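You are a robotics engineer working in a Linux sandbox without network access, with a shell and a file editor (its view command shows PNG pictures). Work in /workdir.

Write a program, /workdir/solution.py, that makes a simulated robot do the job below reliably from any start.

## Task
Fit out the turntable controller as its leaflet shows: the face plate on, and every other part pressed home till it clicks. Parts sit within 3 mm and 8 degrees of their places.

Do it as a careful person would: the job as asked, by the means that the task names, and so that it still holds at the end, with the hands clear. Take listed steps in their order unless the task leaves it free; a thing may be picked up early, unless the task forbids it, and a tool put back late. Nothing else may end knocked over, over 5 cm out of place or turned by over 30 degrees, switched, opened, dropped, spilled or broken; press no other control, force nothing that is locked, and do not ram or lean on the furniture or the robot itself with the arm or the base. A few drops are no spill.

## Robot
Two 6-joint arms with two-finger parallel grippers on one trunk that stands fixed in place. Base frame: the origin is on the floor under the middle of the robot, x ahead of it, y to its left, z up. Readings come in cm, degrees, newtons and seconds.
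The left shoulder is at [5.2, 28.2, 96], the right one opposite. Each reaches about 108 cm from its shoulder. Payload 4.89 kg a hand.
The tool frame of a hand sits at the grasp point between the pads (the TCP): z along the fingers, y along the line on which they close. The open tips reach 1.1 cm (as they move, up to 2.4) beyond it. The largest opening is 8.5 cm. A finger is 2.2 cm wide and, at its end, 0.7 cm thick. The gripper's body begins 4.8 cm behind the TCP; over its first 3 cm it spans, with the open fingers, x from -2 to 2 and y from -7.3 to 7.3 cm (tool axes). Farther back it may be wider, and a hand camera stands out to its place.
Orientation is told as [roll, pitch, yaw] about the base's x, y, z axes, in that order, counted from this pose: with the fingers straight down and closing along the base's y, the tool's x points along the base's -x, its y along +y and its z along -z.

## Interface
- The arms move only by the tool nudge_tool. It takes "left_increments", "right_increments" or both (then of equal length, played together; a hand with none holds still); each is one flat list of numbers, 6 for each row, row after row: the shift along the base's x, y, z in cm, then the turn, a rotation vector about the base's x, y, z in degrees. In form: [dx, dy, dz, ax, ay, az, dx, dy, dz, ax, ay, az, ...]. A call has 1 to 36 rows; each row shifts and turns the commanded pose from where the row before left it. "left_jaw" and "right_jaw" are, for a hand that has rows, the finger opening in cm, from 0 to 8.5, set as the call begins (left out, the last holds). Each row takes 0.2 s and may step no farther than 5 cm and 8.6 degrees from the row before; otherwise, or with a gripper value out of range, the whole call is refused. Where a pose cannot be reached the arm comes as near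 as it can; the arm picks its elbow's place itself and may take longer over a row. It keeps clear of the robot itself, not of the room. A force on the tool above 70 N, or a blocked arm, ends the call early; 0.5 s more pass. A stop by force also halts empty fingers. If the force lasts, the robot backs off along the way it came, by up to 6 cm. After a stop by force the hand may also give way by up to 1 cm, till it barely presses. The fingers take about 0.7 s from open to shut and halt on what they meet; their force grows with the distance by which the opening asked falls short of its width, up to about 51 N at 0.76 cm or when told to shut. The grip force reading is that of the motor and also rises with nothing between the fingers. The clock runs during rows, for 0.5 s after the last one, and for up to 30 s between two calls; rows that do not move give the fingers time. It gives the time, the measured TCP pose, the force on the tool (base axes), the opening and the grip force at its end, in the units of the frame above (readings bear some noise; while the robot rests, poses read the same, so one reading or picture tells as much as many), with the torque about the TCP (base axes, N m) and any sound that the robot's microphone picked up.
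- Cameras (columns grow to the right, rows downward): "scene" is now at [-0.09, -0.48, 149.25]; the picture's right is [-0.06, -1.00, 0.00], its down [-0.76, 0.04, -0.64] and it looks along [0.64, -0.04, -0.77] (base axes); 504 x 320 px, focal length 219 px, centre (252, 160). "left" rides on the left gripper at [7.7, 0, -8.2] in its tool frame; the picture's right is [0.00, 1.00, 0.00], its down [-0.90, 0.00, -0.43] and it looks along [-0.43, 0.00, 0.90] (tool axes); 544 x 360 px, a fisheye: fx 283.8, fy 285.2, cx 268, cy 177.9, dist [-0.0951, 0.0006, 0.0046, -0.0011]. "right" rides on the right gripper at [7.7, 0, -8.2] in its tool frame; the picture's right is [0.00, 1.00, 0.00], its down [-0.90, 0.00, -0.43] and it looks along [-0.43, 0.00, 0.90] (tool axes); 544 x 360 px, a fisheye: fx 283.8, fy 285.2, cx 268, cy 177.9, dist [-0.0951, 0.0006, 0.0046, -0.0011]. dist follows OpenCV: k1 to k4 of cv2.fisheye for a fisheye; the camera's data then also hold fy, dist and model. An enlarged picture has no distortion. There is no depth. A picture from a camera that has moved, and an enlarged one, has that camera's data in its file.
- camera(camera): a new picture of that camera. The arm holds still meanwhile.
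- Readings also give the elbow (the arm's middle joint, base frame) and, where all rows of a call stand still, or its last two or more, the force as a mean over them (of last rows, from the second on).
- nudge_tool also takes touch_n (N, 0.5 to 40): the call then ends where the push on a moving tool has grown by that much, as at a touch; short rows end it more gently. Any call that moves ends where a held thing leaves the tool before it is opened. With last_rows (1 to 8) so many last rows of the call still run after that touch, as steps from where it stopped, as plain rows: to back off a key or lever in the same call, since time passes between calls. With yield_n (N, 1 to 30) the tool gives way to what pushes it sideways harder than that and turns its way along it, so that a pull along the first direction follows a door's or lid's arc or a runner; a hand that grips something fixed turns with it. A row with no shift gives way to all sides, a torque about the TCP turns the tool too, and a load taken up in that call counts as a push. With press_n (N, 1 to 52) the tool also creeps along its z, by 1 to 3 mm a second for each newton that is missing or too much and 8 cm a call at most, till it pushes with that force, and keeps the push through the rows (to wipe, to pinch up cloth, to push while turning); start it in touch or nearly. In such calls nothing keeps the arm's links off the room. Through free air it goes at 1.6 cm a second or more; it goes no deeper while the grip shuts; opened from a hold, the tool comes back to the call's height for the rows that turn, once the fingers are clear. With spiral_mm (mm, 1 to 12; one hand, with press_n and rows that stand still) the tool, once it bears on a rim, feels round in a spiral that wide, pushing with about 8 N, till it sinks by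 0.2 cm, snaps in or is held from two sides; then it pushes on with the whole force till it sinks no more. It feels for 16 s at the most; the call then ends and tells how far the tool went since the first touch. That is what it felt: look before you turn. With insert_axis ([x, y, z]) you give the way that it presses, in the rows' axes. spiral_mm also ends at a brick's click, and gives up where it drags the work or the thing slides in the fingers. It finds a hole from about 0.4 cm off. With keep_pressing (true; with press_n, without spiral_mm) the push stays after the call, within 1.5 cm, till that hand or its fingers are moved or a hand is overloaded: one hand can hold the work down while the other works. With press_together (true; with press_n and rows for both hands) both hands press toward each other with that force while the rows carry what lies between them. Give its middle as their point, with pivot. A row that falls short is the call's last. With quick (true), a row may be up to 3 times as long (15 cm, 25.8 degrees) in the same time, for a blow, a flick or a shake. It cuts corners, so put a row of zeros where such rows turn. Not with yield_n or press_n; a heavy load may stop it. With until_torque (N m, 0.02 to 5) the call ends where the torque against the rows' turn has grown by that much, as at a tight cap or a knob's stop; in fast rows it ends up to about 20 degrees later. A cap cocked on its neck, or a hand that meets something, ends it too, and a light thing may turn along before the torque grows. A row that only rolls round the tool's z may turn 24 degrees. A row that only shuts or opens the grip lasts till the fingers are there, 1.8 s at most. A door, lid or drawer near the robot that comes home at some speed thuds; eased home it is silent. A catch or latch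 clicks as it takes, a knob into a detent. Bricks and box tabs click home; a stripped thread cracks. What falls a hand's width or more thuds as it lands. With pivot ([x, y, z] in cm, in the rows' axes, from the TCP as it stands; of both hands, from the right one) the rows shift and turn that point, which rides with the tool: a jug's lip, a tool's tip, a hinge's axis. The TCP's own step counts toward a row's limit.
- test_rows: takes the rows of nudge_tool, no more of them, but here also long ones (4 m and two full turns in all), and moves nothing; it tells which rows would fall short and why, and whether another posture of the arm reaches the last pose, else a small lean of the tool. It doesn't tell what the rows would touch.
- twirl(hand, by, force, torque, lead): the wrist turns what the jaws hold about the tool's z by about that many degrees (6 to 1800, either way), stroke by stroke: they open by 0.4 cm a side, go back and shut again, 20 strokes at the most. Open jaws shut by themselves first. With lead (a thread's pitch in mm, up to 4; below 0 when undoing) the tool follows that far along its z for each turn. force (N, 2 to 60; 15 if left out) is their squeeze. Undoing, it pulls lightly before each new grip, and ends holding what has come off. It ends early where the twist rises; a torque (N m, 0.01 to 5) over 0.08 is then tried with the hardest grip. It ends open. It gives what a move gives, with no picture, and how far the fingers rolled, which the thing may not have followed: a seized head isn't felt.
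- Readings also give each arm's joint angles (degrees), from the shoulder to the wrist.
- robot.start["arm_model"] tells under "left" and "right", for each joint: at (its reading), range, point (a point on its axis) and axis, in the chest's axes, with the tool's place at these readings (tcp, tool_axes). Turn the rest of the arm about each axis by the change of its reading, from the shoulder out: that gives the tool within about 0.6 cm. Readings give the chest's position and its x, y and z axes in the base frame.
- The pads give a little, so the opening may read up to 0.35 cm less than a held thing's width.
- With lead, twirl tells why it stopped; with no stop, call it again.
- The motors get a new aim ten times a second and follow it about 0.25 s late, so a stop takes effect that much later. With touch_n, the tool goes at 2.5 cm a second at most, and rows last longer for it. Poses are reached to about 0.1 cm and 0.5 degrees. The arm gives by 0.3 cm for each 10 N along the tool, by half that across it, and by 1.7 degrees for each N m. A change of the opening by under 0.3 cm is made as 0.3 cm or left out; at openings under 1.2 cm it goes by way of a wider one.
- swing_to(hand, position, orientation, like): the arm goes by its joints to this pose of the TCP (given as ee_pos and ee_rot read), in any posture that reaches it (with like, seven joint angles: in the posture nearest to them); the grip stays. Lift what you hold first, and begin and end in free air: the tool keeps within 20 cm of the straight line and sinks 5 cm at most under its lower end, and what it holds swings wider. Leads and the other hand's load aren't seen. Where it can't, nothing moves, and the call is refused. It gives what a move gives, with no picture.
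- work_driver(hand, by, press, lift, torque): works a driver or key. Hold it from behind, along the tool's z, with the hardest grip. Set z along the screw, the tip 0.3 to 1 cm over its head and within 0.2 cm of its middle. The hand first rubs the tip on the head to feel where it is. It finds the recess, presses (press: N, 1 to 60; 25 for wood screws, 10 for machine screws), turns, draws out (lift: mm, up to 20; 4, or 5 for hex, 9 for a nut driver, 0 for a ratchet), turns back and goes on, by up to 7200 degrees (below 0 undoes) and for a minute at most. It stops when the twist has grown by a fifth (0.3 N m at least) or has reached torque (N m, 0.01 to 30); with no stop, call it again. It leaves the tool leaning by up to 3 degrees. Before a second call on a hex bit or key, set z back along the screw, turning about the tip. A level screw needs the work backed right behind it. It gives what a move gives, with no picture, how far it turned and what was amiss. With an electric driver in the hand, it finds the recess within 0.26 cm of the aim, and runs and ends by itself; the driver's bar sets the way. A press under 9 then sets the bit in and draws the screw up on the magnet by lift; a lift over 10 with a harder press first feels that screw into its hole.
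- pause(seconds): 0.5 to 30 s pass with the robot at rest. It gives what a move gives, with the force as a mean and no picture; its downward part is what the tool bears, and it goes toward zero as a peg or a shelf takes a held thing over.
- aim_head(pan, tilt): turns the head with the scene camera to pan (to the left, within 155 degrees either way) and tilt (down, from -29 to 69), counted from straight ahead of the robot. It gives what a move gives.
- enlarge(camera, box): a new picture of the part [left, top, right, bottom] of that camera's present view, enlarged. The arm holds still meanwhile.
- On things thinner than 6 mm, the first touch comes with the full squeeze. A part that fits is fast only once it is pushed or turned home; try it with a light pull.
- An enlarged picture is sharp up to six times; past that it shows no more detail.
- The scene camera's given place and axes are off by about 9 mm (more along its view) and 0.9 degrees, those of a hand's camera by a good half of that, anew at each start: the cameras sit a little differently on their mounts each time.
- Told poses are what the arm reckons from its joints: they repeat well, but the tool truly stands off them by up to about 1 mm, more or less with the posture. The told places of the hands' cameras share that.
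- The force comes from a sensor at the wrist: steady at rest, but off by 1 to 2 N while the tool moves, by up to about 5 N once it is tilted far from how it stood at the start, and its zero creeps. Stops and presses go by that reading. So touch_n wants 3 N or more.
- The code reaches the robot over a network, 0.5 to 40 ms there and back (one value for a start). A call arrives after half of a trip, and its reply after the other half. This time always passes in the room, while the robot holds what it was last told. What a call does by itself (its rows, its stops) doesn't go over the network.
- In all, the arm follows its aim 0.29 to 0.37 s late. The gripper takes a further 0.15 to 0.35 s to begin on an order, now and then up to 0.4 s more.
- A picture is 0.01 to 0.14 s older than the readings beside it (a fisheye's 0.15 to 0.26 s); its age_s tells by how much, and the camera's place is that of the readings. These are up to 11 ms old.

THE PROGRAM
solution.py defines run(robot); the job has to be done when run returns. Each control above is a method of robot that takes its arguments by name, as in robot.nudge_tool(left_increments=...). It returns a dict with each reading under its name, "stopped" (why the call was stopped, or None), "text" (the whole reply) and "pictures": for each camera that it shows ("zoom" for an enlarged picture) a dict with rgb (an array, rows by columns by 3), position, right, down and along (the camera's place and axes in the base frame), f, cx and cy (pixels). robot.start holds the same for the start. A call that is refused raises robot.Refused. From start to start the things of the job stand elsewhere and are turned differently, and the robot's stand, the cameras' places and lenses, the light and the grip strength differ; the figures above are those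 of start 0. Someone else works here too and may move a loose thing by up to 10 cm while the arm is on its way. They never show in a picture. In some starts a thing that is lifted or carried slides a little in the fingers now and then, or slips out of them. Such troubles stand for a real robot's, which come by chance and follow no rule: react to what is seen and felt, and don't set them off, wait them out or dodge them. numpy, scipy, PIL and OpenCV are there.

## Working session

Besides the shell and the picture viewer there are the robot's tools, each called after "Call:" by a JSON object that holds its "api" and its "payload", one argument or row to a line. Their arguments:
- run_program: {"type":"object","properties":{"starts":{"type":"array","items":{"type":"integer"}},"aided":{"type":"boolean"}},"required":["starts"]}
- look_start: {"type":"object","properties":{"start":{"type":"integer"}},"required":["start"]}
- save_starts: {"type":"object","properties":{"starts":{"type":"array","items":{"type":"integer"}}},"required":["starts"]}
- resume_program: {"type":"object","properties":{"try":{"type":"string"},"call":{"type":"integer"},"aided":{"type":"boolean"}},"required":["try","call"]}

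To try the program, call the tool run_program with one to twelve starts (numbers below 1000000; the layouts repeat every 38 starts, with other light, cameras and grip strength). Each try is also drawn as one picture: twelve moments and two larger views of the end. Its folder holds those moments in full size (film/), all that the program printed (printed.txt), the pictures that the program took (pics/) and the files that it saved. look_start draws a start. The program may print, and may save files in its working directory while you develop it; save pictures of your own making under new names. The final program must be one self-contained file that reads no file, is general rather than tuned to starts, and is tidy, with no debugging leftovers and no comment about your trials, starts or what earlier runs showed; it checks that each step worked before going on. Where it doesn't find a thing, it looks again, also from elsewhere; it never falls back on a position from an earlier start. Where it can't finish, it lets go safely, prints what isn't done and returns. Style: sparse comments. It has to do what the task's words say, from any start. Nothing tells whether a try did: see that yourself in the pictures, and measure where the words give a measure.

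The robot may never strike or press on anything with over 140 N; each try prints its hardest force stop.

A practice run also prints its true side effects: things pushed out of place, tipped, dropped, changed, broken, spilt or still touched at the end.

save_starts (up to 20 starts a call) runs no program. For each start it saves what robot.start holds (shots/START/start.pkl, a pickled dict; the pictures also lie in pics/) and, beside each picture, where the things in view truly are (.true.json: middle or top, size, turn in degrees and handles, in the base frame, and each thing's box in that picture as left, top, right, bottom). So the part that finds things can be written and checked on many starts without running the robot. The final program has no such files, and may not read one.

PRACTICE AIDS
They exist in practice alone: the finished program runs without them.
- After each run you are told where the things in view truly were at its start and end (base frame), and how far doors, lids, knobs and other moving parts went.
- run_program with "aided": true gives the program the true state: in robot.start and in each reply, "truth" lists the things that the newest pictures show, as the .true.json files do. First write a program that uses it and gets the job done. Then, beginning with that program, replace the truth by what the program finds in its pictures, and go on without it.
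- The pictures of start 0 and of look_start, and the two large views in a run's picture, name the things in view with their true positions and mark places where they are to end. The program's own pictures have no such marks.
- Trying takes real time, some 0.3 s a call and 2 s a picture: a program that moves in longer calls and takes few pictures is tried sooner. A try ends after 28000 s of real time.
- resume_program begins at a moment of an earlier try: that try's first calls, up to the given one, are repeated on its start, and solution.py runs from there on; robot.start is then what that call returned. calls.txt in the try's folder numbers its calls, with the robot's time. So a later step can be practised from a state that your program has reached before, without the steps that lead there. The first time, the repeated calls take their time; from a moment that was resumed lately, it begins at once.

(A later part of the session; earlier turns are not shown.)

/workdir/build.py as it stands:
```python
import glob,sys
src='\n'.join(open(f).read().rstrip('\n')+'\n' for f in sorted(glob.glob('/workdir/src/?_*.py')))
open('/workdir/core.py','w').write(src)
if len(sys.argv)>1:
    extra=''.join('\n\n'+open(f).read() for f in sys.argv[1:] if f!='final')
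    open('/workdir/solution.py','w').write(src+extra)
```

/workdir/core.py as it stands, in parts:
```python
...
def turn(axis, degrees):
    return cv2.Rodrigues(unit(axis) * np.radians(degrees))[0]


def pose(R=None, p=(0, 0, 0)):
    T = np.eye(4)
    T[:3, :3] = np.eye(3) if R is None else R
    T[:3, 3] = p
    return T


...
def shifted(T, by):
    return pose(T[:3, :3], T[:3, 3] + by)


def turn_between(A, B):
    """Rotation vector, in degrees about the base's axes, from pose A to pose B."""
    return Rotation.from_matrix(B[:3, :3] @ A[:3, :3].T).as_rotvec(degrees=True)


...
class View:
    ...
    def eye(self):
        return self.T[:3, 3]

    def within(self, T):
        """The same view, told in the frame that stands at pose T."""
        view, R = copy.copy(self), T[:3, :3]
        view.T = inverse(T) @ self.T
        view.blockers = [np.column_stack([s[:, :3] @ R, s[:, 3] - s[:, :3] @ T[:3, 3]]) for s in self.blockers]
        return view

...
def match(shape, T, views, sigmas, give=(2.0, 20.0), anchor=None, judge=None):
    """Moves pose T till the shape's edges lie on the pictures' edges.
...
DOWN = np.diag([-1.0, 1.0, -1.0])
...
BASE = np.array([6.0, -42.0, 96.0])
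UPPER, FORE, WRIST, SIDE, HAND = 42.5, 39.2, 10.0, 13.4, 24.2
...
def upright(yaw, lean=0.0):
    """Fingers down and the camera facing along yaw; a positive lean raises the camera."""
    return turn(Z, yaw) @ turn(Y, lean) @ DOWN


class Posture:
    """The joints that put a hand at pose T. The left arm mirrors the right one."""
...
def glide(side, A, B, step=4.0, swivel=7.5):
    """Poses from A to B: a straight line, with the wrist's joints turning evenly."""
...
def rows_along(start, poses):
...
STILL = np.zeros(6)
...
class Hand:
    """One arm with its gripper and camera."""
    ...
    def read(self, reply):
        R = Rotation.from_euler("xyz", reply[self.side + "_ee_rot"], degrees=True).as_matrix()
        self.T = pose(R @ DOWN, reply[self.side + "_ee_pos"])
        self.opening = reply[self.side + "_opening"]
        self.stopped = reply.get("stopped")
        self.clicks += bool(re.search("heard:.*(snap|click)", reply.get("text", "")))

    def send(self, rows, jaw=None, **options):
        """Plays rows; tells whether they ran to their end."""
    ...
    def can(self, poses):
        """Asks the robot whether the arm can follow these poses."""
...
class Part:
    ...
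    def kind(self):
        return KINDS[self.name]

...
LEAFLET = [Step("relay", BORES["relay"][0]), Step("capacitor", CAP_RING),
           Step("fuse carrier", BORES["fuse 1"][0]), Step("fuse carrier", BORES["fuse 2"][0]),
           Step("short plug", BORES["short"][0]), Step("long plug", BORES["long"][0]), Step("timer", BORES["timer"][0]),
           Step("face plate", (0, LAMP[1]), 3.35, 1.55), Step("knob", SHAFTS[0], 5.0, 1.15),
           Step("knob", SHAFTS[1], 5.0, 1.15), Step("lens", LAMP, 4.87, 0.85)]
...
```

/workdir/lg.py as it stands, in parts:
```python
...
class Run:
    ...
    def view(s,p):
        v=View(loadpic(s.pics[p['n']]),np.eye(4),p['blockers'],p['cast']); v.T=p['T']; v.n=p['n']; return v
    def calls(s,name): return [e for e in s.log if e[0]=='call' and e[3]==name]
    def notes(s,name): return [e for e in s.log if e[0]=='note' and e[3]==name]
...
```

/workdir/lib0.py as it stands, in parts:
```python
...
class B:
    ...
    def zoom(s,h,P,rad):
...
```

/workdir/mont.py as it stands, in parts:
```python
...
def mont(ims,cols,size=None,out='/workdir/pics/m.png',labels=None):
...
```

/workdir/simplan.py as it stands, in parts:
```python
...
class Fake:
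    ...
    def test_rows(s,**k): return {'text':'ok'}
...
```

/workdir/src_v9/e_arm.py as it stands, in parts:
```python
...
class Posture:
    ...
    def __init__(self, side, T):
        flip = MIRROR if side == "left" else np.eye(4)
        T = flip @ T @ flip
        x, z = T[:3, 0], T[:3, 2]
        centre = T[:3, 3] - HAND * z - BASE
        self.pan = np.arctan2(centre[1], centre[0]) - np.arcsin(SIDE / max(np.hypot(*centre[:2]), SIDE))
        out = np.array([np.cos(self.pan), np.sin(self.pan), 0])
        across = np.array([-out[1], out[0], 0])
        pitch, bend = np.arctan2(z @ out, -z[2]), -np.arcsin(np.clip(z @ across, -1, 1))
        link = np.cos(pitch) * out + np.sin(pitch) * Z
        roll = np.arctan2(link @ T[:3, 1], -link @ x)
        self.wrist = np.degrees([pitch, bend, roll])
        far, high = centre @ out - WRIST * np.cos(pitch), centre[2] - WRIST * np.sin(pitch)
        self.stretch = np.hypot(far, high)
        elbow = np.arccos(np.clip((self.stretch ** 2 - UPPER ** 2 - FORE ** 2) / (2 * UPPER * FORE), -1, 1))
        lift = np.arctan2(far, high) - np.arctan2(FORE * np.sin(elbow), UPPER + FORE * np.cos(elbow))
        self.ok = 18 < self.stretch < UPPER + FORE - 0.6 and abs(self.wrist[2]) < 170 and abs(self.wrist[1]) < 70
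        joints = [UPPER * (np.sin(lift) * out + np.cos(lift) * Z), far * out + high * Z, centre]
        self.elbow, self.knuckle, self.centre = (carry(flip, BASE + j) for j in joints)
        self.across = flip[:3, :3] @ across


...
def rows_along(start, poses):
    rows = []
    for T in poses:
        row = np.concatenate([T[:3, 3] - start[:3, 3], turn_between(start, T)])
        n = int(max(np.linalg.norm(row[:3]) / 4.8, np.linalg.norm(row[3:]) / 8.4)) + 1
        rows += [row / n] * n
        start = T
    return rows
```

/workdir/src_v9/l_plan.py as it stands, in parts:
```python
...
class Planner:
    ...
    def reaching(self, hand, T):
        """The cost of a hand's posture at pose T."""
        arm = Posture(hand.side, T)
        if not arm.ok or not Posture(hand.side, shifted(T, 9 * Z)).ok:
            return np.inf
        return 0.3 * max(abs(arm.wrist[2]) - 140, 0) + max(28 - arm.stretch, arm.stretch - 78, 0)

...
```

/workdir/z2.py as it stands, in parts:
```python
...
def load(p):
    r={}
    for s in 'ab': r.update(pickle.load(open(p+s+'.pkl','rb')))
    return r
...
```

Call:
{"api": "resume_program", "payload": {
  "try": "runs/040_start30481",
  "call": 244,
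  "aided": true
}}

```text
start 30481: the program ran to its end; ended at 399 s after 12 calls; force stops 0; side effects: none; picture: runs/045_start30481/film.png
truly, at the start (base frame, cm): controller chassis middle [74.2, -9.6, 78.0], turned -46.0 degrees; face plate middle [52.8, -3.8, 75.6], turned -46.0 degrees; orange relay middle [53.1, 5.3, 76.0], turned -23.0 degrees; fuse carrier middle [102.3, -19.2, 75.2], turned 137.0 degrees; fuse carrier middle [86.6, -34.9, 75.5], turned -62.0 degrees; short terminal plug middle [65.7, 2.8, 75.5], turned -10.0 degrees; long terminal plug middle [59.6, 2.4, 75.5], turned -26.0 degrees; timer module middle [92.9, -20.8, 75.6], turned -69.0 degrees; round capacitor middle [64.5, 15.6, 76.1], turned -168.0 degrees; fluted knob middle [80.7, -39.4, 75.7], turned -18.0 degrees; fluted knob middle [96.6, -25.3, 75.7], turned 32.0 degrees; red lamp lens middle [85.4, -29.8, 75.7], turned 29.0 degrees; purple cloth middle [73.5, 25.7, 75.6], its own corners [[66.0, 35.5, 74.1], [78.2, 30.0, 74.1], [73.7, 15.6, 74.1], [70.5, 16.3, 74.1]], 26% lying open; blue work board middle [72.8, -11.0, 74.4], turned -46.0 degrees
truly, at the end (base frame, cm): controller chassis middle [74.3, -9.6, 78.0], turned -46.0 degrees; face plate middle [52.8, -3.8, 75.6], turned -46.0 degrees; orange relay middle [72.4, -1.0, 79.8], turned 134.0 degrees; fuse carrier middle [63.4, 11.9, 76.2], turned 150.0 degrees; fuse carrier middle [86.6, -34.9, 75.5], turned -62.0 degrees; short terminal plug middle [65.7, 2.8, 75.5], turned -10.0 degrees; long terminal plug middle [59.6, 2.4, 75.5], turned -26.0 degrees; timer module middle [92.9, -20.8, 75.6], turned -69.0 degrees; round capacitor middle [75.8, -4.5, 79.7], turned -97.0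 degrees; fluted knob middle [80.7, -39.4, 75.7], turned -18.0 degrees; fluted knob middle [96.6, -25.3, 75.7], turned 32.0 degrees; red lamp lens middle [85.4, -29.8, 75.7], turned 29.0 degrees; purple cloth middle [73.5, 25.7, 75.6], its own corners [[66.0, 35.5, 74.1], [78.2, 30.0, 74.1], [73.7, 15.6, 74.1], [70.5, 16.3, 74.1]], 26% lying open; blue work board middle [72.8, -11.0, 74.4], turned -46.0 degrees; controller leaflet middle [100.0, 1.1, 87.3], turned -44.0 degrees; door lever middle [71.5, 80.1, 102.1], turned to -0.0 degrees (shut 0.0, open 40.0)
truly, parts that move: door lever turns from 0 (shut) to 40 (open) degrees: -0 at the start, -0 to -0 on the way, -0 at the end
150 9 True
  t 360.6 [63.38, 11.93, 85.36] [33.5, 47.8, 0.0, 64.5, 112.0, 90.3, -116.5] None
  t 363.0 [61.87, 12.7, 86.12] [49.2, 53.7, 0.0, 77.4, 151.5, 145.8, -115.2] None
60 15 True
  t 367.5 [63.39, 11.82, 85.23] [33.3, 47.6, 0.0, 65.3, 112.9, 89.9, -26.8] None
  t 371.3 [61.9, 12.6, 86.22] [49.2, 53.6, 0.0, 77.8, 152.8, 145.9, -108.7] None
-30 26 True
  t 377.8 [63.3, 11.97, 85.43] [33.4, 47.4, 0.0, 65.4, 113.1, 89.8, 63.0] None
  t 383.4 [61.85, 12.75, 86.14] [49.5, 54.2, 0.0, 77.4, 152.8, 146.9, -103.4] None
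240 37 True
  t 391.3 [63.23, 12.03, 85.52] [34.1, 47.5, 0.0, 65.1, 112.9, 91.8, 146.3] None
  t 398.9 [61.88, 12.71, 86.12] [49.6, 54.5, 0.0, 77.1, 152.4, 147.6, -99.3] None
```

```bash
cd /workdir && cat > x_probe.py <<'E'
def run(robot):
    h = Hand.__new__(Hand); h.robot, h.side, h.clicks, h.load = robot, "right", 0, None; h.read(robot.start)
    T0 = h.T; J0 = np.array(robot.start["right_joint angles"]); t = [robot.start["t"]]
    def go(rows, **k):
        r = robot.nudge_tool(right_increments=np.ravel(rows).tolist(), **k); h.read(r)
        dt = r["t"] - t[0]; t[0] = r["t"]
        return r, dt
    firsts = [[0,0,0,0,0,0]] + [[0,0,z,0,0,0] for z in (1,2,3,4)] + [[-2.2,-2.2,2,0,0,0], [2,2,3,0,0,0]]
    firsts += [[0,0,0,*(8*s*a)] for a in np.eye(3) for s in (1,-1)]
    for row in np.array(firsts, float):
        text = robot.test_rows(right_increments=row.tolist())["text"].replace("\n", " / ")[:110]
        r, dt = go([row, STILL])
        print(row, text, "| dt %.1f" % dt, (np.array(r["right_joint angles"]) - J0).round(0), r["stopped"])
        if r["stopped"]: break
        go([-row, STILL])
E
python3 build.py x_probe.py
```

```text
(no output)
```

Call:
{"api": "resume_program", "payload": {
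  "try": "runs/040_start30481",
  "call": 244,
  "aided": true
}}

```text
start 30481: the program ran to its end; ended at 385 s after 39 calls; force stops 0; side effects: none; picture: runs/046_start30481/film.png
truly, at the start (base frame, cm): controller chassis middle [74.2, -9.6, 78.0], turned -46.0 degrees; face plate middle [52.8, -3.8, 75.6], turned -46.0 degrees; orange relay middle [53.1, 5.3, 76.0], turned -23.0 degrees; fuse carrier middle [102.3, -19.2, 75.2], turned 137.0 degrees; fuse carrier middle [86.6, -34.9, 75.5], turned -62.0 degrees; short terminal plug middle [65.7, 2.8, 75.5], turned -10.0 degrees; long terminal plug middle [59.6, 2.4, 75.5], turned -26.0 degrees; timer module middle [92.9, -20.8, 75.6], turned -69.0 degrees; round capacitor middle [64.5, 15.6, 76.1], turned -168.0 degrees; fluted knob middle [80.7, -39.4, 75.7], turned -18.0 degrees; fluted knob middle [96.6, -25.3, 75.7], turned 32.0 degrees; red lamp lens middle [85.4, -29.8, 75.7], turned 29.0 degrees; purple cloth middle [73.5, 25.7, 75.6], its own corners [[66.0, 35.5, 74.1], [78.2, 30.0, 74.1], [73.7, 15.6, 74.1], [70.5, 16.3, 74.1]], 26% lying open; blue work board middle [72.8, -11.0, 74.4], turned -46.0 degrees
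truly, at the end (base frame, cm): controller chassis middle [74.3, -9.6, 78.0], turned -46.0 degrees; face plate middle [52.8, -3.8, 75.6], turned -46.0 degrees; orange relay middle [72.4, -1.0, 79.8], turned 134.0 degrees; fuse carrier middle [63.4, 11.9, 76.2], turned 150.0 degrees; fuse carrier middle [86.6, -34.9, 75.5], turned -62.0 degrees; short terminal plug middle [65.7, 2.8, 75.5], turned -10.0 degrees; long terminal plug middle [59.6, 2.4, 75.5], turned -26.0 degrees; timer module middle [92.9, -20.8, 75.6], turned -69.0 degrees; round capacitor middle [75.8, -4.5, 79.7], turned -97.0 degrees; fluted knob middle [80.7, -39.4, 75.7], turned -18.0 degrees; fluted knob middle [96.6, -25.3, 75.7], turned 32.0 degrees; red lamp lens middle [85.4, -29.8, 75.7], turned 29.0 degrees; purple cloth middle [73.5, 25.7, 75.6], its own corners [[66.0, 35.5, 74.1], [78.2, 30.0, 74.1], [73.7, 15.6, 74.1], [70.5, 16.3, 74.1]], 26% lying open; blue work board middle [72.8, -11.0, 74.4], turned -46.0 degrees; controller leaflet middle [100.0, 1.1, 87.3], turned -44.0 degrees; door lever middle [71.5, 80.1, 102.1], turned to -0.0 degrees (shut 0.0, open 40.0)
truly, parts that move: door lever turns from 0 (shut) to 40 (open) degrees: -0 at the start, -0 to -0 on the way, -0 at the end
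[0. 0. 0. 0. 0. 0.] every row is in reach | dt 1.1 [0. 0. 0. 0. 0. 0. 0.] None
[0. 0. 1. 0. 0. 0.] every row is in reach | dt 1.0 [ 0. -1.  0.  0. -1.  0.  0.] None
[0. 0. 2. 0. 0. 0.] every row is in reach | dt 1.0 [ 0. -2.  0.  0. -2.  0.  0.] None
[0. 0. 3. 0. 0. 0.] every row is in reach | dt 1.0 [ 0. -3.  0.  0. -2.  0.  0.] None
[0. 0. 4. 0. 0. 0.] every row is in reach | dt 1.0 [ 0. -4.  0.  0. -4.  0.  0.] None
[-2.2 -2.2  2.   0.   0.   0. ] every row is in reach | dt 1.1 [ 0. -5.  0.  7.  2.  0.  0.] None
[2. 2. 3. 0. 0. 0.] every row is in reach | dt 1.1 [-0.  0.  0. -6. -7. -0.  0.] None
[0. 0. 0. 8. 0. 0.] every row is in reach | dt 1.1 [-1. -2.  0.  2.  4. -5.  3.] None
[ 0.  0.  0. -8. -0. -0.] every row is in reach | dt 1.1 [ 1.  2.  0. -2. -6.  5. -2.] None
[0. 0. 0. 0. 8. 0.] every row is in reach | dt 1.1 [ -1.  -3.   0.  -1. -11.  -6.   2.] None
[ 0.  0.  0. -0. -8. -0.] every row is in reach | dt 1.0 [ 1.  4.  0. -1. 12.  6. -4.] None
[0. 0. 0. 0. 0. 8.] every row is in reach | dt 1.0 [ -1.  -0.   0.   4.  17.  -4. -15.] None
[ 0.  0.  0. -0. -0. -8.] every row is in reach | dt 1.0 [  0.   0.   0.  -6. -21.   2.  18.] None
```

```bash
cd /workdir && cat > x_probe.py <<'E'
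def run(robot):
    print({k: v for k, v in robot.start.items() if k in ("text", "stopped")}["text"][:600])
    r = robot.nudge_tool(right_increments=[0] * 6)
    print(r["t"], r["right_ee_pos"], r["right_joint angles"], r["stopped"])
E
python3 build.py x_probe.py; python3 - <<'E'
import glob,os,json,numpy as np
from core import *
d='runs/040_start30481'
fs=sorted((f for f in glob.glob(d+'/pics/*.png') if not os.path.basename(f).startswith('000')),key=lambda f:int(os.path.basename(f).split('_')[0]))
L=[l.split() for l in open(d+'/calls.txt')]
P=dict(zip([int(l[0]) for l in L if l[3] in('camera','enlarge')],fs))
for n in (206,216,226,237,258):
    j=json.load(open(P[n][:-4]+'.json')); print(n,os.path.basename(P[n]),np.round(j['position'],1),np.round(j['along'],2),np.round(j['right'],2))
E
```

```text
206 238_zoom.png [101.5 -20.   96.7] [ 0.23  0.25 -0.94] [ 0.73 -0.68 -0.  ]
216 249_zoom.png [ 82.1 -22.8  87.1] [-0.39 -0.38 -0.84] [ 0.7  -0.72 -0.  ]
226 259_zoom.png [ 66.8 -20.9  88.9] [ 0.57 -0.59 -0.57] [0.72 0.69 0.  ]
237 272_zoom.png [59.  14.  90.4] [ 0.5  -0.27 -0.82] [-0.47 -0.88 -0.  ]
258 294_zoom.png [ 72.9 -11.8 104.5] [-0.03 -0.06 -1.  ] [ 0.86 -0.5   0.01]
```

Call:
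{"api": "resume_program", "payload": {
  "try": "runs/040_start30481",
  "call": 245,
  "aided": true
}}

```text
start 30481: the program ran to its end; ended at 358 s after 1 calls; force stops 0; side effects: none; picture: runs/047_start30481/film.png
truly, at the start (base frame, cm): controller chassis middle [74.2, -9.6, 78.0], turned -46.0 degrees; face plate middle [52.8, -3.8, 75.6], turned -46.0 degrees; orange relay middle [53.1, 5.3, 76.0], turned -23.0 degrees; fuse carrier middle [102.3, -19.2, 75.2], turned 137.0 degrees; fuse carrier middle [86.6, -34.9, 75.5], turned -62.0 degrees; short terminal plug middle [65.7, 2.8, 75.5], turned -10.0 degrees; long terminal plug middle [59.6, 2.4, 75.5], turned -26.0 degrees; timer module middle [92.9, -20.8, 75.6], turned -69.0 degrees; round capacitor middle [64.5, 15.6, 76.1], turned -168.0 degrees; fluted knob middle [80.7, -39.4, 75.7], turned -18.0 degrees; fluted knob middle [96.6, -25.3, 75.7], turned 32.0 degrees; red lamp lens middle [85.4, -29.8, 75.7], turned 29.0 degrees; purple cloth middle [73.5, 25.7, 75.6], its own corners [[66.0, 35.5, 74.1], [78.2, 30.0, 74.1], [73.7, 15.6, 74.1], [70.5, 16.3, 74.1]], 26% lying open; blue work board middle [72.8, -11.0, 74.4], turned -46.0 degrees
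truly, at the end (base frame, cm): controller chassis middle [74.3, -9.6, 78.0], turned -46.0 degrees; face plate middle [52.8, -3.8, 75.6], turned -46.0 degrees; orange relay middle [72.4, -1.0, 79.8], turned 134.0 degrees; fuse carrier middle [63.4, 11.9, 76.2], turned 150.0 degrees; fuse carrier middle [86.6, -34.9, 75.5], turned -62.0 degrees; short terminal plug middle [65.7, 2.8, 75.5], turned -10.0 degrees; long terminal plug middle [59.6, 2.4, 75.5], turned -26.0 degrees; timer module middle [92.9, -20.8, 75.6], turned -69.0 degrees; round capacitor middle [75.8, -4.5, 79.7], turned -97.0 degrees; fluted knob middle [80.7, -39.4, 75.7], turned -18.0 degrees; fluted knob middle [96.6, -25.3, 75.7], turned 32.0 degrees; red lamp lens middle [85.4, -29.8, 75.7], turned 29.0 degrees; purple cloth middle [73.5, 25.7, 75.6], its own corners [[66.0, 35.5, 74.1], [78.2, 30.0, 74.1], [73.7, 15.6, 74.1], [70.5, 16.3, 74.1]], 26% lying open; blue work board middle [72.8, -11.0, 74.4], turned -46.0 degrees; controller leaflet middle [100.0, 1.1, 87.3], turned -44.0 degrees; door lever middle [71.5, 80.1, 102.1], turned to -0.0 degrees (shut 0.0, open 40.0)
truly, parts that move: door lever turns from 0 (shut) to 40 (open) degrees: -0 at the start, -0 to -0 on the way, -0 at the end
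every row is in reach
358.4 [61.78, 12.75, 86.24] [50.2, 55.9, 0.0, 76.7, 155.0, 150.9, -115.4] None
```

```bash
cd /workdir && python3 - <<'E'
import pickle
s=pickle.load(open('shots/0/start.pkl','rb'))
for j in s['arm_model']['right']['joints'] if 'joints' in s['arm_model']['right'] else s['arm_model']['right']: print({k:v for k,v in j.items() if k in('at','range')} if isinstance(j,dict) else j, end=' ')
E
cat > x_probe.py <<'E'
def run(robot):
    h = Hand.__new__(Hand); h.robot, h.side, h.clicks, h.load = robot, "right", 0, None; h.read(robot.start)
    T0 = h.T; said = []
    def go(rows, **k):
        r = robot.nudge_tool(right_increments=np.ravel(rows[:36]).tolist(), **k); h.read(r)
        extra = [l for l in r["text"].split("\n") if not l.startswith(("left_", "right_", "chest", "head", "t:", "right joints", "left joints", "right mean", "left mean"))]
        if extra and len(said) < 5: said.append(1); print("   ", extra, r["right_joint angles"])
        return r
    n = 0
    for lift in (0, 1, None, 3):
        for yaw, lean in ((150, 0), (-30, 0), (150, 15), (150, -15), (60, 0), (240, 0), (-30, 15), (-30, -15)):
            G = pose(upright(yaw, lean), (63.4, 11.9, 85.3))
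            if not Posture("right", G).ok: continue
            stops = [h.T] + ([] if lift is None else [pose(T[:3, :3], (*T[:2, 3], h.T[2, 3] + lift)) for T in (h.T, G)]) + [G]
            poses = [T for a, b in zip(stops, stops[1:]) for T in glide("right", a, b)]
            ok = h.can(poses); r = go(rows_along(h.T, poses) + [STILL] * 3, right_jaw=8.5); n += 1
            if r["stopped"] or not ok: print(lift, yaw, lean, ok, r["stopped"], r["right_joint angles"])
            if r["stopped"]: return
            for _ in range(4):
                go(rows_along(h.T, glide("right", h.T, T0)) + [STILL], right_jaw=2.8)
                if np.linalg.norm(turn_between(h.T, T0)) < 0.7: break
    print("tried", n, np.linalg.norm(turn_between(h.T, T0)))
E
python3 build.py x_probe.py
```

```text
at range point axis slides tcp tool_axes 
```

Call:
{"api": "resume_program", "payload": {
  "try": "runs/040_start30481",
  "call": 244,
  "aided": true
}}

```text
start 30481: the program ran to its end; ended at 361 s after 2 calls; force stops 1, the hardest at 824 N; side effects: ctl board is still touched; ctl fuse0 does not stay where it was left; picture: runs/048_start30481/film.png
truly, at the start (base frame, cm): controller chassis middle [74.2, -9.6, 78.0], turned -46.0 degrees; face plate middle [52.8, -3.8, 75.6], turned -46.0 degrees; orange relay middle [53.1, 5.3, 76.0], turned -23.0 degrees; fuse carrier middle [102.3, -19.2, 75.2], turned 137.0 degrees; fuse carrier middle [86.6, -34.9, 75.5], turned -62.0 degrees; short terminal plug middle [65.7, 2.8, 75.5], turned -10.0 degrees; long terminal plug middle [59.6, 2.4, 75.5], turned -26.0 degrees; timer module middle [92.9, -20.8, 75.6], turned -69.0 degrees; round capacitor middle [64.5, 15.6, 76.1], turned -168.0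 degrees; fluted knob middle [80.7, -39.4, 75.7], turned -18.0 degrees; fluted knob middle [96.6, -25.3, 75.7], turned 32.0 degrees; red lamp lens middle [85.4, -29.8, 75.7], turned 29.0 degrees; purple cloth middle [73.5, 25.7, 75.6], its own corners [[66.0, 35.5, 74.1], [78.2, 30.0, 74.1], [73.7, 15.6, 74.1], [70.5, 16.3, 74.1]], 26% lying open; blue work board middle [72.8, -11.0, 74.4], turned -46.0 degrees
truly, at the end (base frame, cm): controller chassis middle [74.3, -9.5, 78.0], turned -46.0 degrees; face plate middle [52.9, -3.7, 75.6], turned -46.0 degrees; orange relay middle [72.5, -0.9, 79.8], turned 134.0 degrees; fuse carrier middle [86.6, -34.9, 75.5], turned -62.0 degrees; short terminal plug middle [65.8, 2.9, 75.5], turned -10.0 degrees; long terminal plug middle [59.6, 2.4, 75.5], turned -26.0 degrees; timer module middle [93.0, -20.8, 75.6], turned -69.0 degrees; round capacitor middle [75.8, -4.5, 79.7], turned -97.0 degrees; fluted knob middle [80.7, -39.3, 75.7], turned -18.0 degrees; fluted knob middle [96.6, -25.3, 75.7], turned 31.0 degrees; red lamp lens middle [85.4, -29.8, 75.7], turned 29.0 degrees; controller leaflet middle [101.6, 4.6, 87.3], turned -55.0 degrees; blue work board middle [72.9, -10.9, 74.4], turned -46.0 degrees; purple cloth middle [73.3, 26.2, 75.6], its own corners [[66.0, 35.7, 74.1], [78.2, 30.1, 74.1], [73.0, 15.8, 74.1], [68.7, 19.5, 74.4]], 26% lying open; door lever middle [71.5, 80.1, 102.1], turned to -0.0 degrees (shut 0.0, open 40.0)
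truly, parts that move: door lever turns from 0 (shut) to 40 (open) degrees: -0 at the start, -0 to -0 on the way, -0 at the end
    ['the right forearm leant on something, up to 337 N', 'hardest press of base, trunk or arm so far: 317 N', 'stops so far: 1, the hardest at 824 N', 'stopped in row 1 (right hand): the force on the tool passed its limit at 824 N (the readings are from after the stop); the commanded pose is now the measured one'] [38.7, 90.0, 0.0, 11.2, 136.6, 170.4, -84.9]
0 150 0 True stopped in row 1 (right hand): the force on the tool passed its limit at 824 N (the readings are from after the stop); the commanded pose is now the measured one [38.7, 90.0, 0.0, 11.2, 136.6, 170.4, -84.9]
```

```bash
cd /workdir && cat > x_probe.py <<'E'
def run(robot):
    h = Hand.__new__(Hand); h.robot, h.side, h.clicks, h.load = robot, "right", 0, None; h.read(robot.start)
    T0 = h.T; t = [robot.start["t"]]
    def go(rows, **k):
        r = robot.nudge_tool(right_increments=np.ravel(rows[:36]).tolist(), **k); h.read(r)
        r["dt"] = r["t"] - t[0]; t[0] = r["t"]
        return r
    G = pose(upright(150), (63.4, 11.9, 85.3))
    for first, jaw in (("tiny", None), ("zero", None), ("none", 8.5), ("zero", 8.5), ("tiny", 8.5)):
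        stops = [h.T] + [pose(T[:3, :3], (*T[:2, 3], h.T[2, 3])) for T in (h.T, G)] + [G]
        rows = rows_along(h.T, [T for a, b in zip(stops, stops[1:]) for T in glide("right", a, b)])
        row0 = rows[0]
        rows = {"tiny": rows, "zero": [STILL] + rows[1:], "none": rows[1:]}[first]
        r = go(rows + [STILL] * 3, **({"right_jaw": jaw} if jaw else {}))
        print(first, jaw, np.abs(row0).max(), len(rows) + 3, "dt %.1f" % r["dt"], r["right_joint angles"], str(r["stopped"])[:70])
        if r["stopped"]: return
        for _ in range(4):
            rows = rows_along(h.T, glide("right", h.T, T0)) + [STILL]
            r = go(rows, right_jaw=2.8)
            print("     back", len(rows), "dt %.1f" % r["dt"], r["right_joint angles"])
            if np.linalg.norm(turn_between(h.T, T0)) < 0.7: break
E
python3 build.py x_probe.py; python3 -c "
import pickle;s=pickle.load(open('shots/0/start.pkl','rb'));print(s['arm_model']['right']['range'])"
```

```text
[[-170.0, 170.0], [-95.0, 112.0], [0.0, 0.0], [2.0, 164.0], [-66.0, 273.0], [-170.0, 170.0], [-175.0, 175.0]]
```

Call:
{"api": "resume_program", "payload": {
  "try": "runs/040_start30481",
  "call": 244,
  "aided": true
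}}

```text
start 30481: the program ran to its end; ended at 379 s after 8 calls; force stops 1, the hardest at 419 N; side effects: ctl fuse0 is still touched; picture: runs/049_start30481/film.png
truly, at the start (base frame, cm): controller chassis middle [74.2, -9.6, 78.0], turned -46.0 degrees; face plate middle [52.8, -3.8, 75.6], turned -46.0 degrees; orange relay middle [53.1, 5.3, 76.0], turned -23.0 degrees; fuse carrier middle [102.3, -19.2, 75.2], turned 137.0 degrees; fuse carrier middle [86.6, -34.9, 75.5], turned -62.0 degrees; short terminal plug middle [65.7, 2.8, 75.5], turned -10.0 degrees; long terminal plug middle [59.6, 2.4, 75.5], turned -26.0 degrees; timer module middle [92.9, -20.8, 75.6], turned -69.0 degrees; round capacitor middle [64.5, 15.6, 76.1], turned -168.0 degrees; fluted knob middle [80.7, -39.4, 75.7], turned -18.0 degrees; fluted knob middle [96.6, -25.3, 75.7], turned 32.0 degrees; red lamp lens middle [85.4, -29.8, 75.7], turned 29.0 degrees; purple cloth middle [73.5, 25.7, 75.6], its own corners [[66.0, 35.5, 74.1], [78.2, 30.0, 74.1], [73.7, 15.6, 74.1], [70.5, 16.3, 74.1]], 26% lying open; blue work board middle [72.8, -11.0, 74.4], turned -46.0 degrees
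truly, at the end (base frame, cm): controller chassis middle [74.3, -9.5, 78.0], turned -46.0 degrees; face plate middle [52.8, -3.7, 75.6], turned -46.0 degrees; orange relay middle [72.5, -1.0, 79.8], turned 134.0 degrees; fuse carrier middle [63.4, 10.5, 75.5], turned 37.0 degrees; fuse carrier middle [86.6, -34.9, 75.5], turned -62.0 degrees; short terminal plug middle [65.7, 2.8, 75.5], turned -10.0 degrees; long terminal plug middle [59.6, 2.4, 75.5], turned -26.0 degrees; timer module middle [92.9, -20.8, 75.6], turned -69.0 degrees; round capacitor middle [75.8, -4.5, 79.7], turned -97.0 degrees; fluted knob middle [80.7, -39.3, 75.7], turned -18.0 degrees; fluted knob middle [96.6, -25.3, 75.7], turned 32.0 degrees; red lamp lens middle [85.4, -29.8, 75.7], turned 29.0 degrees; purple cloth middle [73.5, 25.7, 75.6], its own corners [[66.0, 35.5, 74.1], [78.2, 30.0, 74.1], [73.7, 15.6, 74.1], [70.5, 16.3, 74.1]], 26% lying open; blue work board middle [72.8, -10.9, 74.4], turned -46.0 degrees; controller leaflet middle [100.0, 1.1, 87.3], turned -44.0 degrees; door lever middle [71.5, 80.1, 102.1], turned to -0.0 degrees (shut 0.0, open 40.0)
truly, parts that move: door lever turns from 0 (shut) to 40 (open) degrees: -0 at the start, -0 to -0 on the way, -0 at the end
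tiny None 0.0 14 dt 3.4 [33.5, 47.8, 0.0, 64.6, 112.0, 90.2, -116.4] None
     back 10 dt 2.7 [50.1, 55.8, 0.0, 77.0, 155.6, 150.4, -115.9]
zero None 0.0 14 dt 3.4 [33.5, 47.6, 0.0, 65.1, 112.8, 90.4, -116.2] None
     back 10 dt 2.7 [50.1, 55.8, 0.0, 76.7, 154.8, 150.7, -115.6]
none 8.5 0.0 13 dt 3.2 [33.5, 47.7, 0.0, 65.0, 112.8, 90.3, -116.4] None
     back 10 dt 2.5 [49.2, 53.6, 0.0, 77.6, 151.6, 145.6, -115.3]
     back 2 dt 1.0 [50.2, 56.0, 0.0, 76.7, 155.2, 151.1, -115.5]
zero 8.5 0.0 14 dt 2.8 [49.3, 86.5, 0.0, 31.0, 164.1, 159.9, -110.6] stopped in row 1 (right hand): the force on the tool passed its limit
```

```bash
cd /workdir && cat > x_self.py <<'E'
import pickle
def fk(lift, elbow, j4, bend, roll):
    pitch = j4 - lift - elbow
    a, b, p = np.radians([lift, lift + elbow, pitch])
    centre = BASE + UPPER * np.array([np.sin(a), 0, np.cos(a)]) + FORE * np.array([np.sin(b), 0, np.cos(b)]) + WRIST * np.array([np.cos(p), 0, np.sin(p)]) + SIDE * Y
    R = turn(Y, -pitch) @ turn(X, -bend) @ DOWN @ turn(Z, roll)
    return pose(R, centre + HAND * R[:, 2])
def run(robot):
    h = Hand(robot, "right"); out = []
    T = fk(20, 80, 100, 0, 0); h.send(rows_along(h.T, glide("right", h.T, T)) + [STILL] * 2)
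    for j4 in range(40, 221, 15):
        for roll in range(-165, 166, 30):
            for sign in (1, -1):
                stops = [h.T] + [fk(20, 80, 100 + s * (j4 - 100), 0, s * roll) for s in np.linspace(0, 1, 7)[1:]] + [fk(20, 80, j4, sign * b, roll) for b in range(10, 76, 3)]
                rows = [[*(B[:3, 3] - A[:3, 3]), *turn_between(A, B)] for A, B in zip(stops, stops[1:])]
                out.append((j4, roll, sign, robot.test_rows(right_increments=np.ravel(rows).tolist())["text"]))
    pickle.dump(out, open("self.pkl", "wb"))
    print([o for o in out if "short" in o[3]][:2])
    try: print(robot.test_rows(right_increments=[0, 0, 1, 0, 0, 0], right_jaw=2.0)["text"])
    except Exception as e: print("jaw:", repr(e))
E
python3 build.py x_self.py
```

```text
(no output)
```

Call:
{"api": "run_program", "payload": {
  "starts": [0],
  "aided": true
}}

```text
start 0: the program ran to its end; ended at 10 s after 314 calls; force stops 0; side effects: none; picture: runs/050_start0/film.png
truly, at the start (base frame, cm): controller chassis middle [71.8, -1.3, 78.0], turned 31.0 degrees; face plate middle [47.0, 1.8, 75.6], turned -45.0 degrees; orange relay middle [60.6, 16.9, 76.0], turned -80.0 degrees; fuse carrier middle [82.5, -22.9, 75.5], turned 15.0 degrees; fuse carrier middle [68.8, -25.3, 75.5], turned -143.0 degrees; short terminal plug middle [58.1, -10.5, 75.5], turned -25.0 degrees; long terminal plug middle [48.0, 15.0, 75.5], turned -125.0 degrees; timer module middle [78.9, -12.7, 75.6], turned -172.0 degrees; round capacitor middle [48.9, 8.6, 76.1], turned -30.0 degrees; fluted knob middle [74.2, -30.0, 75.7], turned -115.0 degrees; fluted knob middle [67.5, -20.1, 75.7], turned -134.0 degrees; red lamp lens middle [89.9, -8.2,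 75.7], turned -78.0 degrees; purple cloth middle [66.5, 32.8, 75.6], its own corners [[59.0, 42.5, 74.1], [71.1, 37.0, 74.1], [66.6, 22.7, 74.1], [63.5, 23.4, 74.1]], 26% lying open; blue work board middle [67.2, -5.0, 74.4], turned -45.0 degrees; controller leaflet middle [99.9, 7.0, 87.3], turned -39.0 degrees
truly, at the end (base frame, cm): controller chassis middle [71.8, -1.3, 78.0], turned 31.0 degrees; face plate middle [47.0, 1.8, 75.6], turned -45.0 degrees; orange relay middle [60.6, 16.9, 76.0], turned -80.0 degrees; fuse carrier middle [82.5, -22.9, 75.5], turned 15.0 degrees; fuse carrier middle [68.8, -25.3, 75.5], turned -143.0 degrees; short terminal plug middle [58.1, -10.5, 75.5], turned -25.0 degrees; long terminal plug middle [48.0, 15.0, 75.5], turned -125.0 degrees; timer module middle [78.9, -12.7, 75.6], turned -172.0 degrees; round capacitor middle [48.9, 8.6, 76.1], turned -30.0 degrees; fluted knob middle [74.2, -30.0, 75.7], turned -115.0 degrees; fluted knob middle [67.5, -20.1, 75.7], turned -134.0 degrees; red lamp lens middle [89.9, -8.2, 75.7], turned -78.0 degrees; purple cloth middle [66.5, 32.8, 75.6], its own corners [[59.0, 42.5, 74.1], [71.1, 37.0, 74.1], [66.6, 22.7, 74.1], [63.5, 23.4, 74.1]], 26% lying open; blue work board middle [67.2, -5.0, 74.4], turned -45.0 degrees; controller leaflet middle [99.9, 7.0, 87.3], turned -39.0 degrees
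[(40, -135, 1, "right hand would fall short: row 25, 26, 27, 28 (row 25: the arm would meet the robot's body; short by 1.3 cm and 3.0 degrees; no clear posture reaches the last pose from here; it does with the tool turned by [14.0, -3.0, -4.0] degrees about the base axes)"), (40, -105, 1, "right hand would fall short: row 24, 25, 26, 27, 28 (row 24: the arm would meet the robot's body; short by 0.3 cm and 1.0 degrees; no clear posture reaches the last pose from here; it does with the tool turned by [7.0, -4.0, 13.0] degrees about the base axes)")]
every row is in reach
```

```bash
cd /workdir && cat > q2.py <<'E'
import pickle,re,collections,numpy as np
out=pickle.load(open('runs/050_start0/self.pkl','rb')); B=list(range(10,76,3)); why=collections.Counter(); D={}
for j4,roll,sign,t in out:
    m=re.search(r'\(row (\d+): ([^;)]*)',t)
    if m: why[m[2]]+=1
    D[j4,roll,sign]=None if not m else (0 if int(m[1])<=6 else B[int(m[1])-7])
if __name__=='__main__':
  print(why)
  for sign in(1,-1):
    print('sign',sign,' roll:',*['%4d'%r for r in range(-165,166,30)])
    for j4 in range(40,221,15): print('  j4 %4d    '%j4,*['%4s'%('.' if D[j4,r,sign] is None else D[j4,r,sign]) for r in range(-165,166,30)])
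E
python3 q2.py
```

```text
Counter({"the arm would meet the robot's body": 80})
sign 1  roll: -165 -135 -105  -75  -45  -15   15   45   75  105  135  165
  j4   40        .   64   61   70    .    .    .   64   64   70    .    .
  j4   55        .   64   64   73    .    .    .   64   64   73    .    .
  j4   70        .   61   64   73    .    .    .   61   61   73    .    .
  j4   85        .   61   61   73    .    .    .   61   61   70    .    .
  j4  100        .   58   61   70    .    .    .   58   61   70    .    .
  j4  115        .   58   58   70    .    .    .   58   58   70    .    .
  j4  130        .   58   58   70    .    .    .   58   58   70    .    .
  j4  145        .   58   58   70    .    .    .   58   58   70    .    .
  j4  160        .   58   58   70    .    .    .   58   58   70    .    .
  j4  175        .   58   61   70    .    .    .   58   58   70    .    .
  j4  190        .   61   61   70    .    .    .   61   61   70    .    .
  j4  205        .   64   61   73    .    .    .   64   61   70    .    .
  j4  220       70   64   64   73    .    .   70   64   64   73    .    .
sign -1  roll: -165 -135 -105  -75  -45  -15   15   45   75  105  135  165
  j4   40        .    .    .    .    .    .    .    .    .    .    .    .
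  j4   55        .    .    .    .    .    .    .    .    .    .    .    .
  j4   70        .    .    .    .    .    .    .    .    .    .    .    .
  j4   85        .    .    .    .    .    .    .    .    .    .    .    .
  j4  100        .    .    .    .    .    .    .    .    .    .    .    .
  j4  115        .    .    .    .    .    .    .    .    .    .    .    .
  j4  130        .    .    .    .    .    .    .    .    .    .    .    .
  j4  145        .    .    .    .    .    .    .    .    .    .    .    .
  j4  160        .    .    .    .    .    .    .    .    .    .    .    .
  j4  175        .    .    .    .    .    .    .    .    .    .    .    .
  j4  190        .    .    .    .    .    .    .    .    .    .    .    .
  j4  205        .    .    .    .    .    .    .    .    .    .    .    .
  j4  220        .    .    .    .    .    .    .    .    .    .    .    .
```

```bash
cd /workdir && cp -r src src_v9b 2>/dev/null; python3 - <<'E'
def sub(f,a,b):
    s=open(f).read(); assert s.count(a)==1,(f,a,s.count(a)); open(f,'w').write(s.replace(a,b))
sub('src/e_arm.py','''        self.ok = 18 < self.stretch < UPPER + FORE - 0.6 and abs(self.wrist[2]) < 170 and abs(self.wrist[1]) < 70
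''','''        # Bent inward, an open hand meets its own wrist, the sooner the more a finger faces it.
        self.bend_room = min(53 + 17 * np.sin(roll - np.radians(60)) ** 2 - self.wrist[1], 70 + self.wrist[1])
        self.ok = 18 < self.stretch < UPPER + FORE - 0.6 and abs(self.wrist[2]) < 170 and self.bend_room > 0
''')
sub('src/e_arm.py','''        n = int(max(np.linalg.norm(row[:3]) / 4.8, np.linalg.norm(row[3:]) / 8.4)) + 1
        rows += [row / n] * n
        start = T
''','''        n = int(max(np.linalg.norm(row[:3]) / 4.8, np.linalg.norm(row[3:]) / 8.4)) + 1
        if np.linalg.norm(row) > 0.1:
            rows += [row / n] * n
            start = T
''')
sub('src/l_plan.py','''        if not arm.ok or not Posture(hand.side, shifted(T, 9 * Z)).ok:''','''        if not arm.ok or arm.bend_room < 3 or not Posture(hand.side, shifted(T, 9 * Z)).ok:''')
E
python3 build.py
cat > q3.py <<'E'
from lg import *
import multiprocessing as mp
def one(d):
    try: r=Run(d)
    except Exception: return []
    R=r.notes('review'); out=[]
    if not R or len(R[-1][5]['fitted'])<10: return []
    for tag,e in (('end',R[-1]),('empty',R[0]),('empty',R[1]),('empty',R[4])):
        if not all('chassis' in p for p in e[4].values()): continue
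        views=[r.view(p).within(p['chassis']) for p in e[4].values()]
        done=len(e[5]['fitted'])+(e is not R[0])
        for k,s in enumerate(LEAFLET):
            if tag=='empty' and k<done+1: continue
            if tag=='end' and k>=len(e[5]['fitted']): continue
            T=e[5]['fitted'][k]['T'] if tag=='end' else s.seat
            out.append((tag,s.name,d,match(s.kind.shape,T,views,(0.08,0.05,0.03),(0.1,2))[1],[match(s.kind.shape,T,[v],(0.08,0.05,0.03),(0.1,2))[1] for v in views]))
    return out
if __name__=='__main__':
    ds=[os.path.dirname(f) for p in('027','028','029','035','037','041') for f in glob.glob(f'runs/{p}_*/log.pkl')]
    with mp.Pool(4) as P: rows=sum(P.map(one,ds),[])
    pickle.dump(rows,open('q3.pkl','wb'))
    for n in dict.fromkeys(s.name for s in LEAFLET):
        for tag in('end','empty'):
            a=np.array([(x[3],max(x[4])) for x in rows if x[:2]==(tag,n)])
            if len(a): print(f'{n:13}{tag:6}{len(a):4}','joint',np.percentile(a[:,0],[0,10,50,90,100]).round(2),'best view',np.percentile(a[:,1],[0,10,50,90,100]).round(2))
E
timeout 550 python3 q3.py
```

```text
relay        end     46 joint [0.47 0.72 0.75 0.79 0.82] best view [0.61 0.81 0.86 0.9  0.94]
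capacitor    end     46 joint [0.67 0.74 0.8  0.83 0.85] best view [0.72 0.83 0.91 0.94 0.94]
capacitor    empty   46 joint [0.11 0.13 0.19 0.23 0.26] best view [0.18 0.21 0.25 0.3  0.45]
fuse carrier end     92 joint [0.59 0.65 0.71 0.77 0.81] best view [0.68 0.74 0.79 0.85 0.91]
fuse carrier empty  184 joint [0.2  0.26 0.34 0.43 0.64] best view [0.29 0.36 0.48 0.76 0.83]
short plug   end     46 joint [0.62 0.67 0.72 0.76 0.79] best view [0.68 0.73 0.77 0.81 0.86]
short plug   empty   98 joint [0.25 0.28 0.32 0.37 0.41] best view [0.28 0.39 0.45 0.49 0.51]
long plug    end     46 joint [0.66 0.7  0.74 0.78 0.82] best view [0.74 0.76 0.8  0.84 0.86]
long plug    empty  138 joint [0.25 0.29 0.32 0.37 0.41] best view [0.32 0.38 0.45 0.53 0.57]
timer        end     46 joint [0.72 0.74 0.78 0.81 0.86] best view [0.81 0.82 0.88 0.93 0.94]
timer        empty  138 joint [0.26 0.3  0.36 0.44 0.51] best view [0.34 0.42 0.55 0.68 0.86]
face plate   end     46 joint [0.65 0.71 0.78 0.85 0.91] best view [0.81 0.83 0.86 0.9  0.93]
face plate   empty  138 joint [0.18 0.23 0.27 0.33 0.4 ] best view [0.21 0.28 0.43 0.54 0.62]
knob         end     92 joint [0.81 0.85 0.9  0.93 0.95] best view [0.86 0.91 0.94 0.96 0.97]
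knob         empty  276 joint [0.12 0.17 0.2  0.24 0.28] best view [0.16 0.24 0.29 0.36 0.44]
lens         empty  138 joint [0.12 0.17 0.25 0.3  0.37] best view [0.16 0.38 0.5  0.63 0.74]
```

```bash
cd /workdir && python3 - <<'E'
import glob,os,cv2,mont
ims=[]
for d in('runs/040_start30400','runs/040_start30563','runs/041_start30400'):
    fs=sorted((f for f in glob.glob(d+'/pics/*zoom.png')),key=lambda f:int(os.path.basename(f).split('_')[0]))
    ims+=[cv2.imread(f) for f in fs[-3:]]
mont.mont(ims,3,(480,400))
E
sed -n 1,60p src/d_models.py | grep -n -i -A8 "capac" | head -40
```

```text
60:def capacitor():
```

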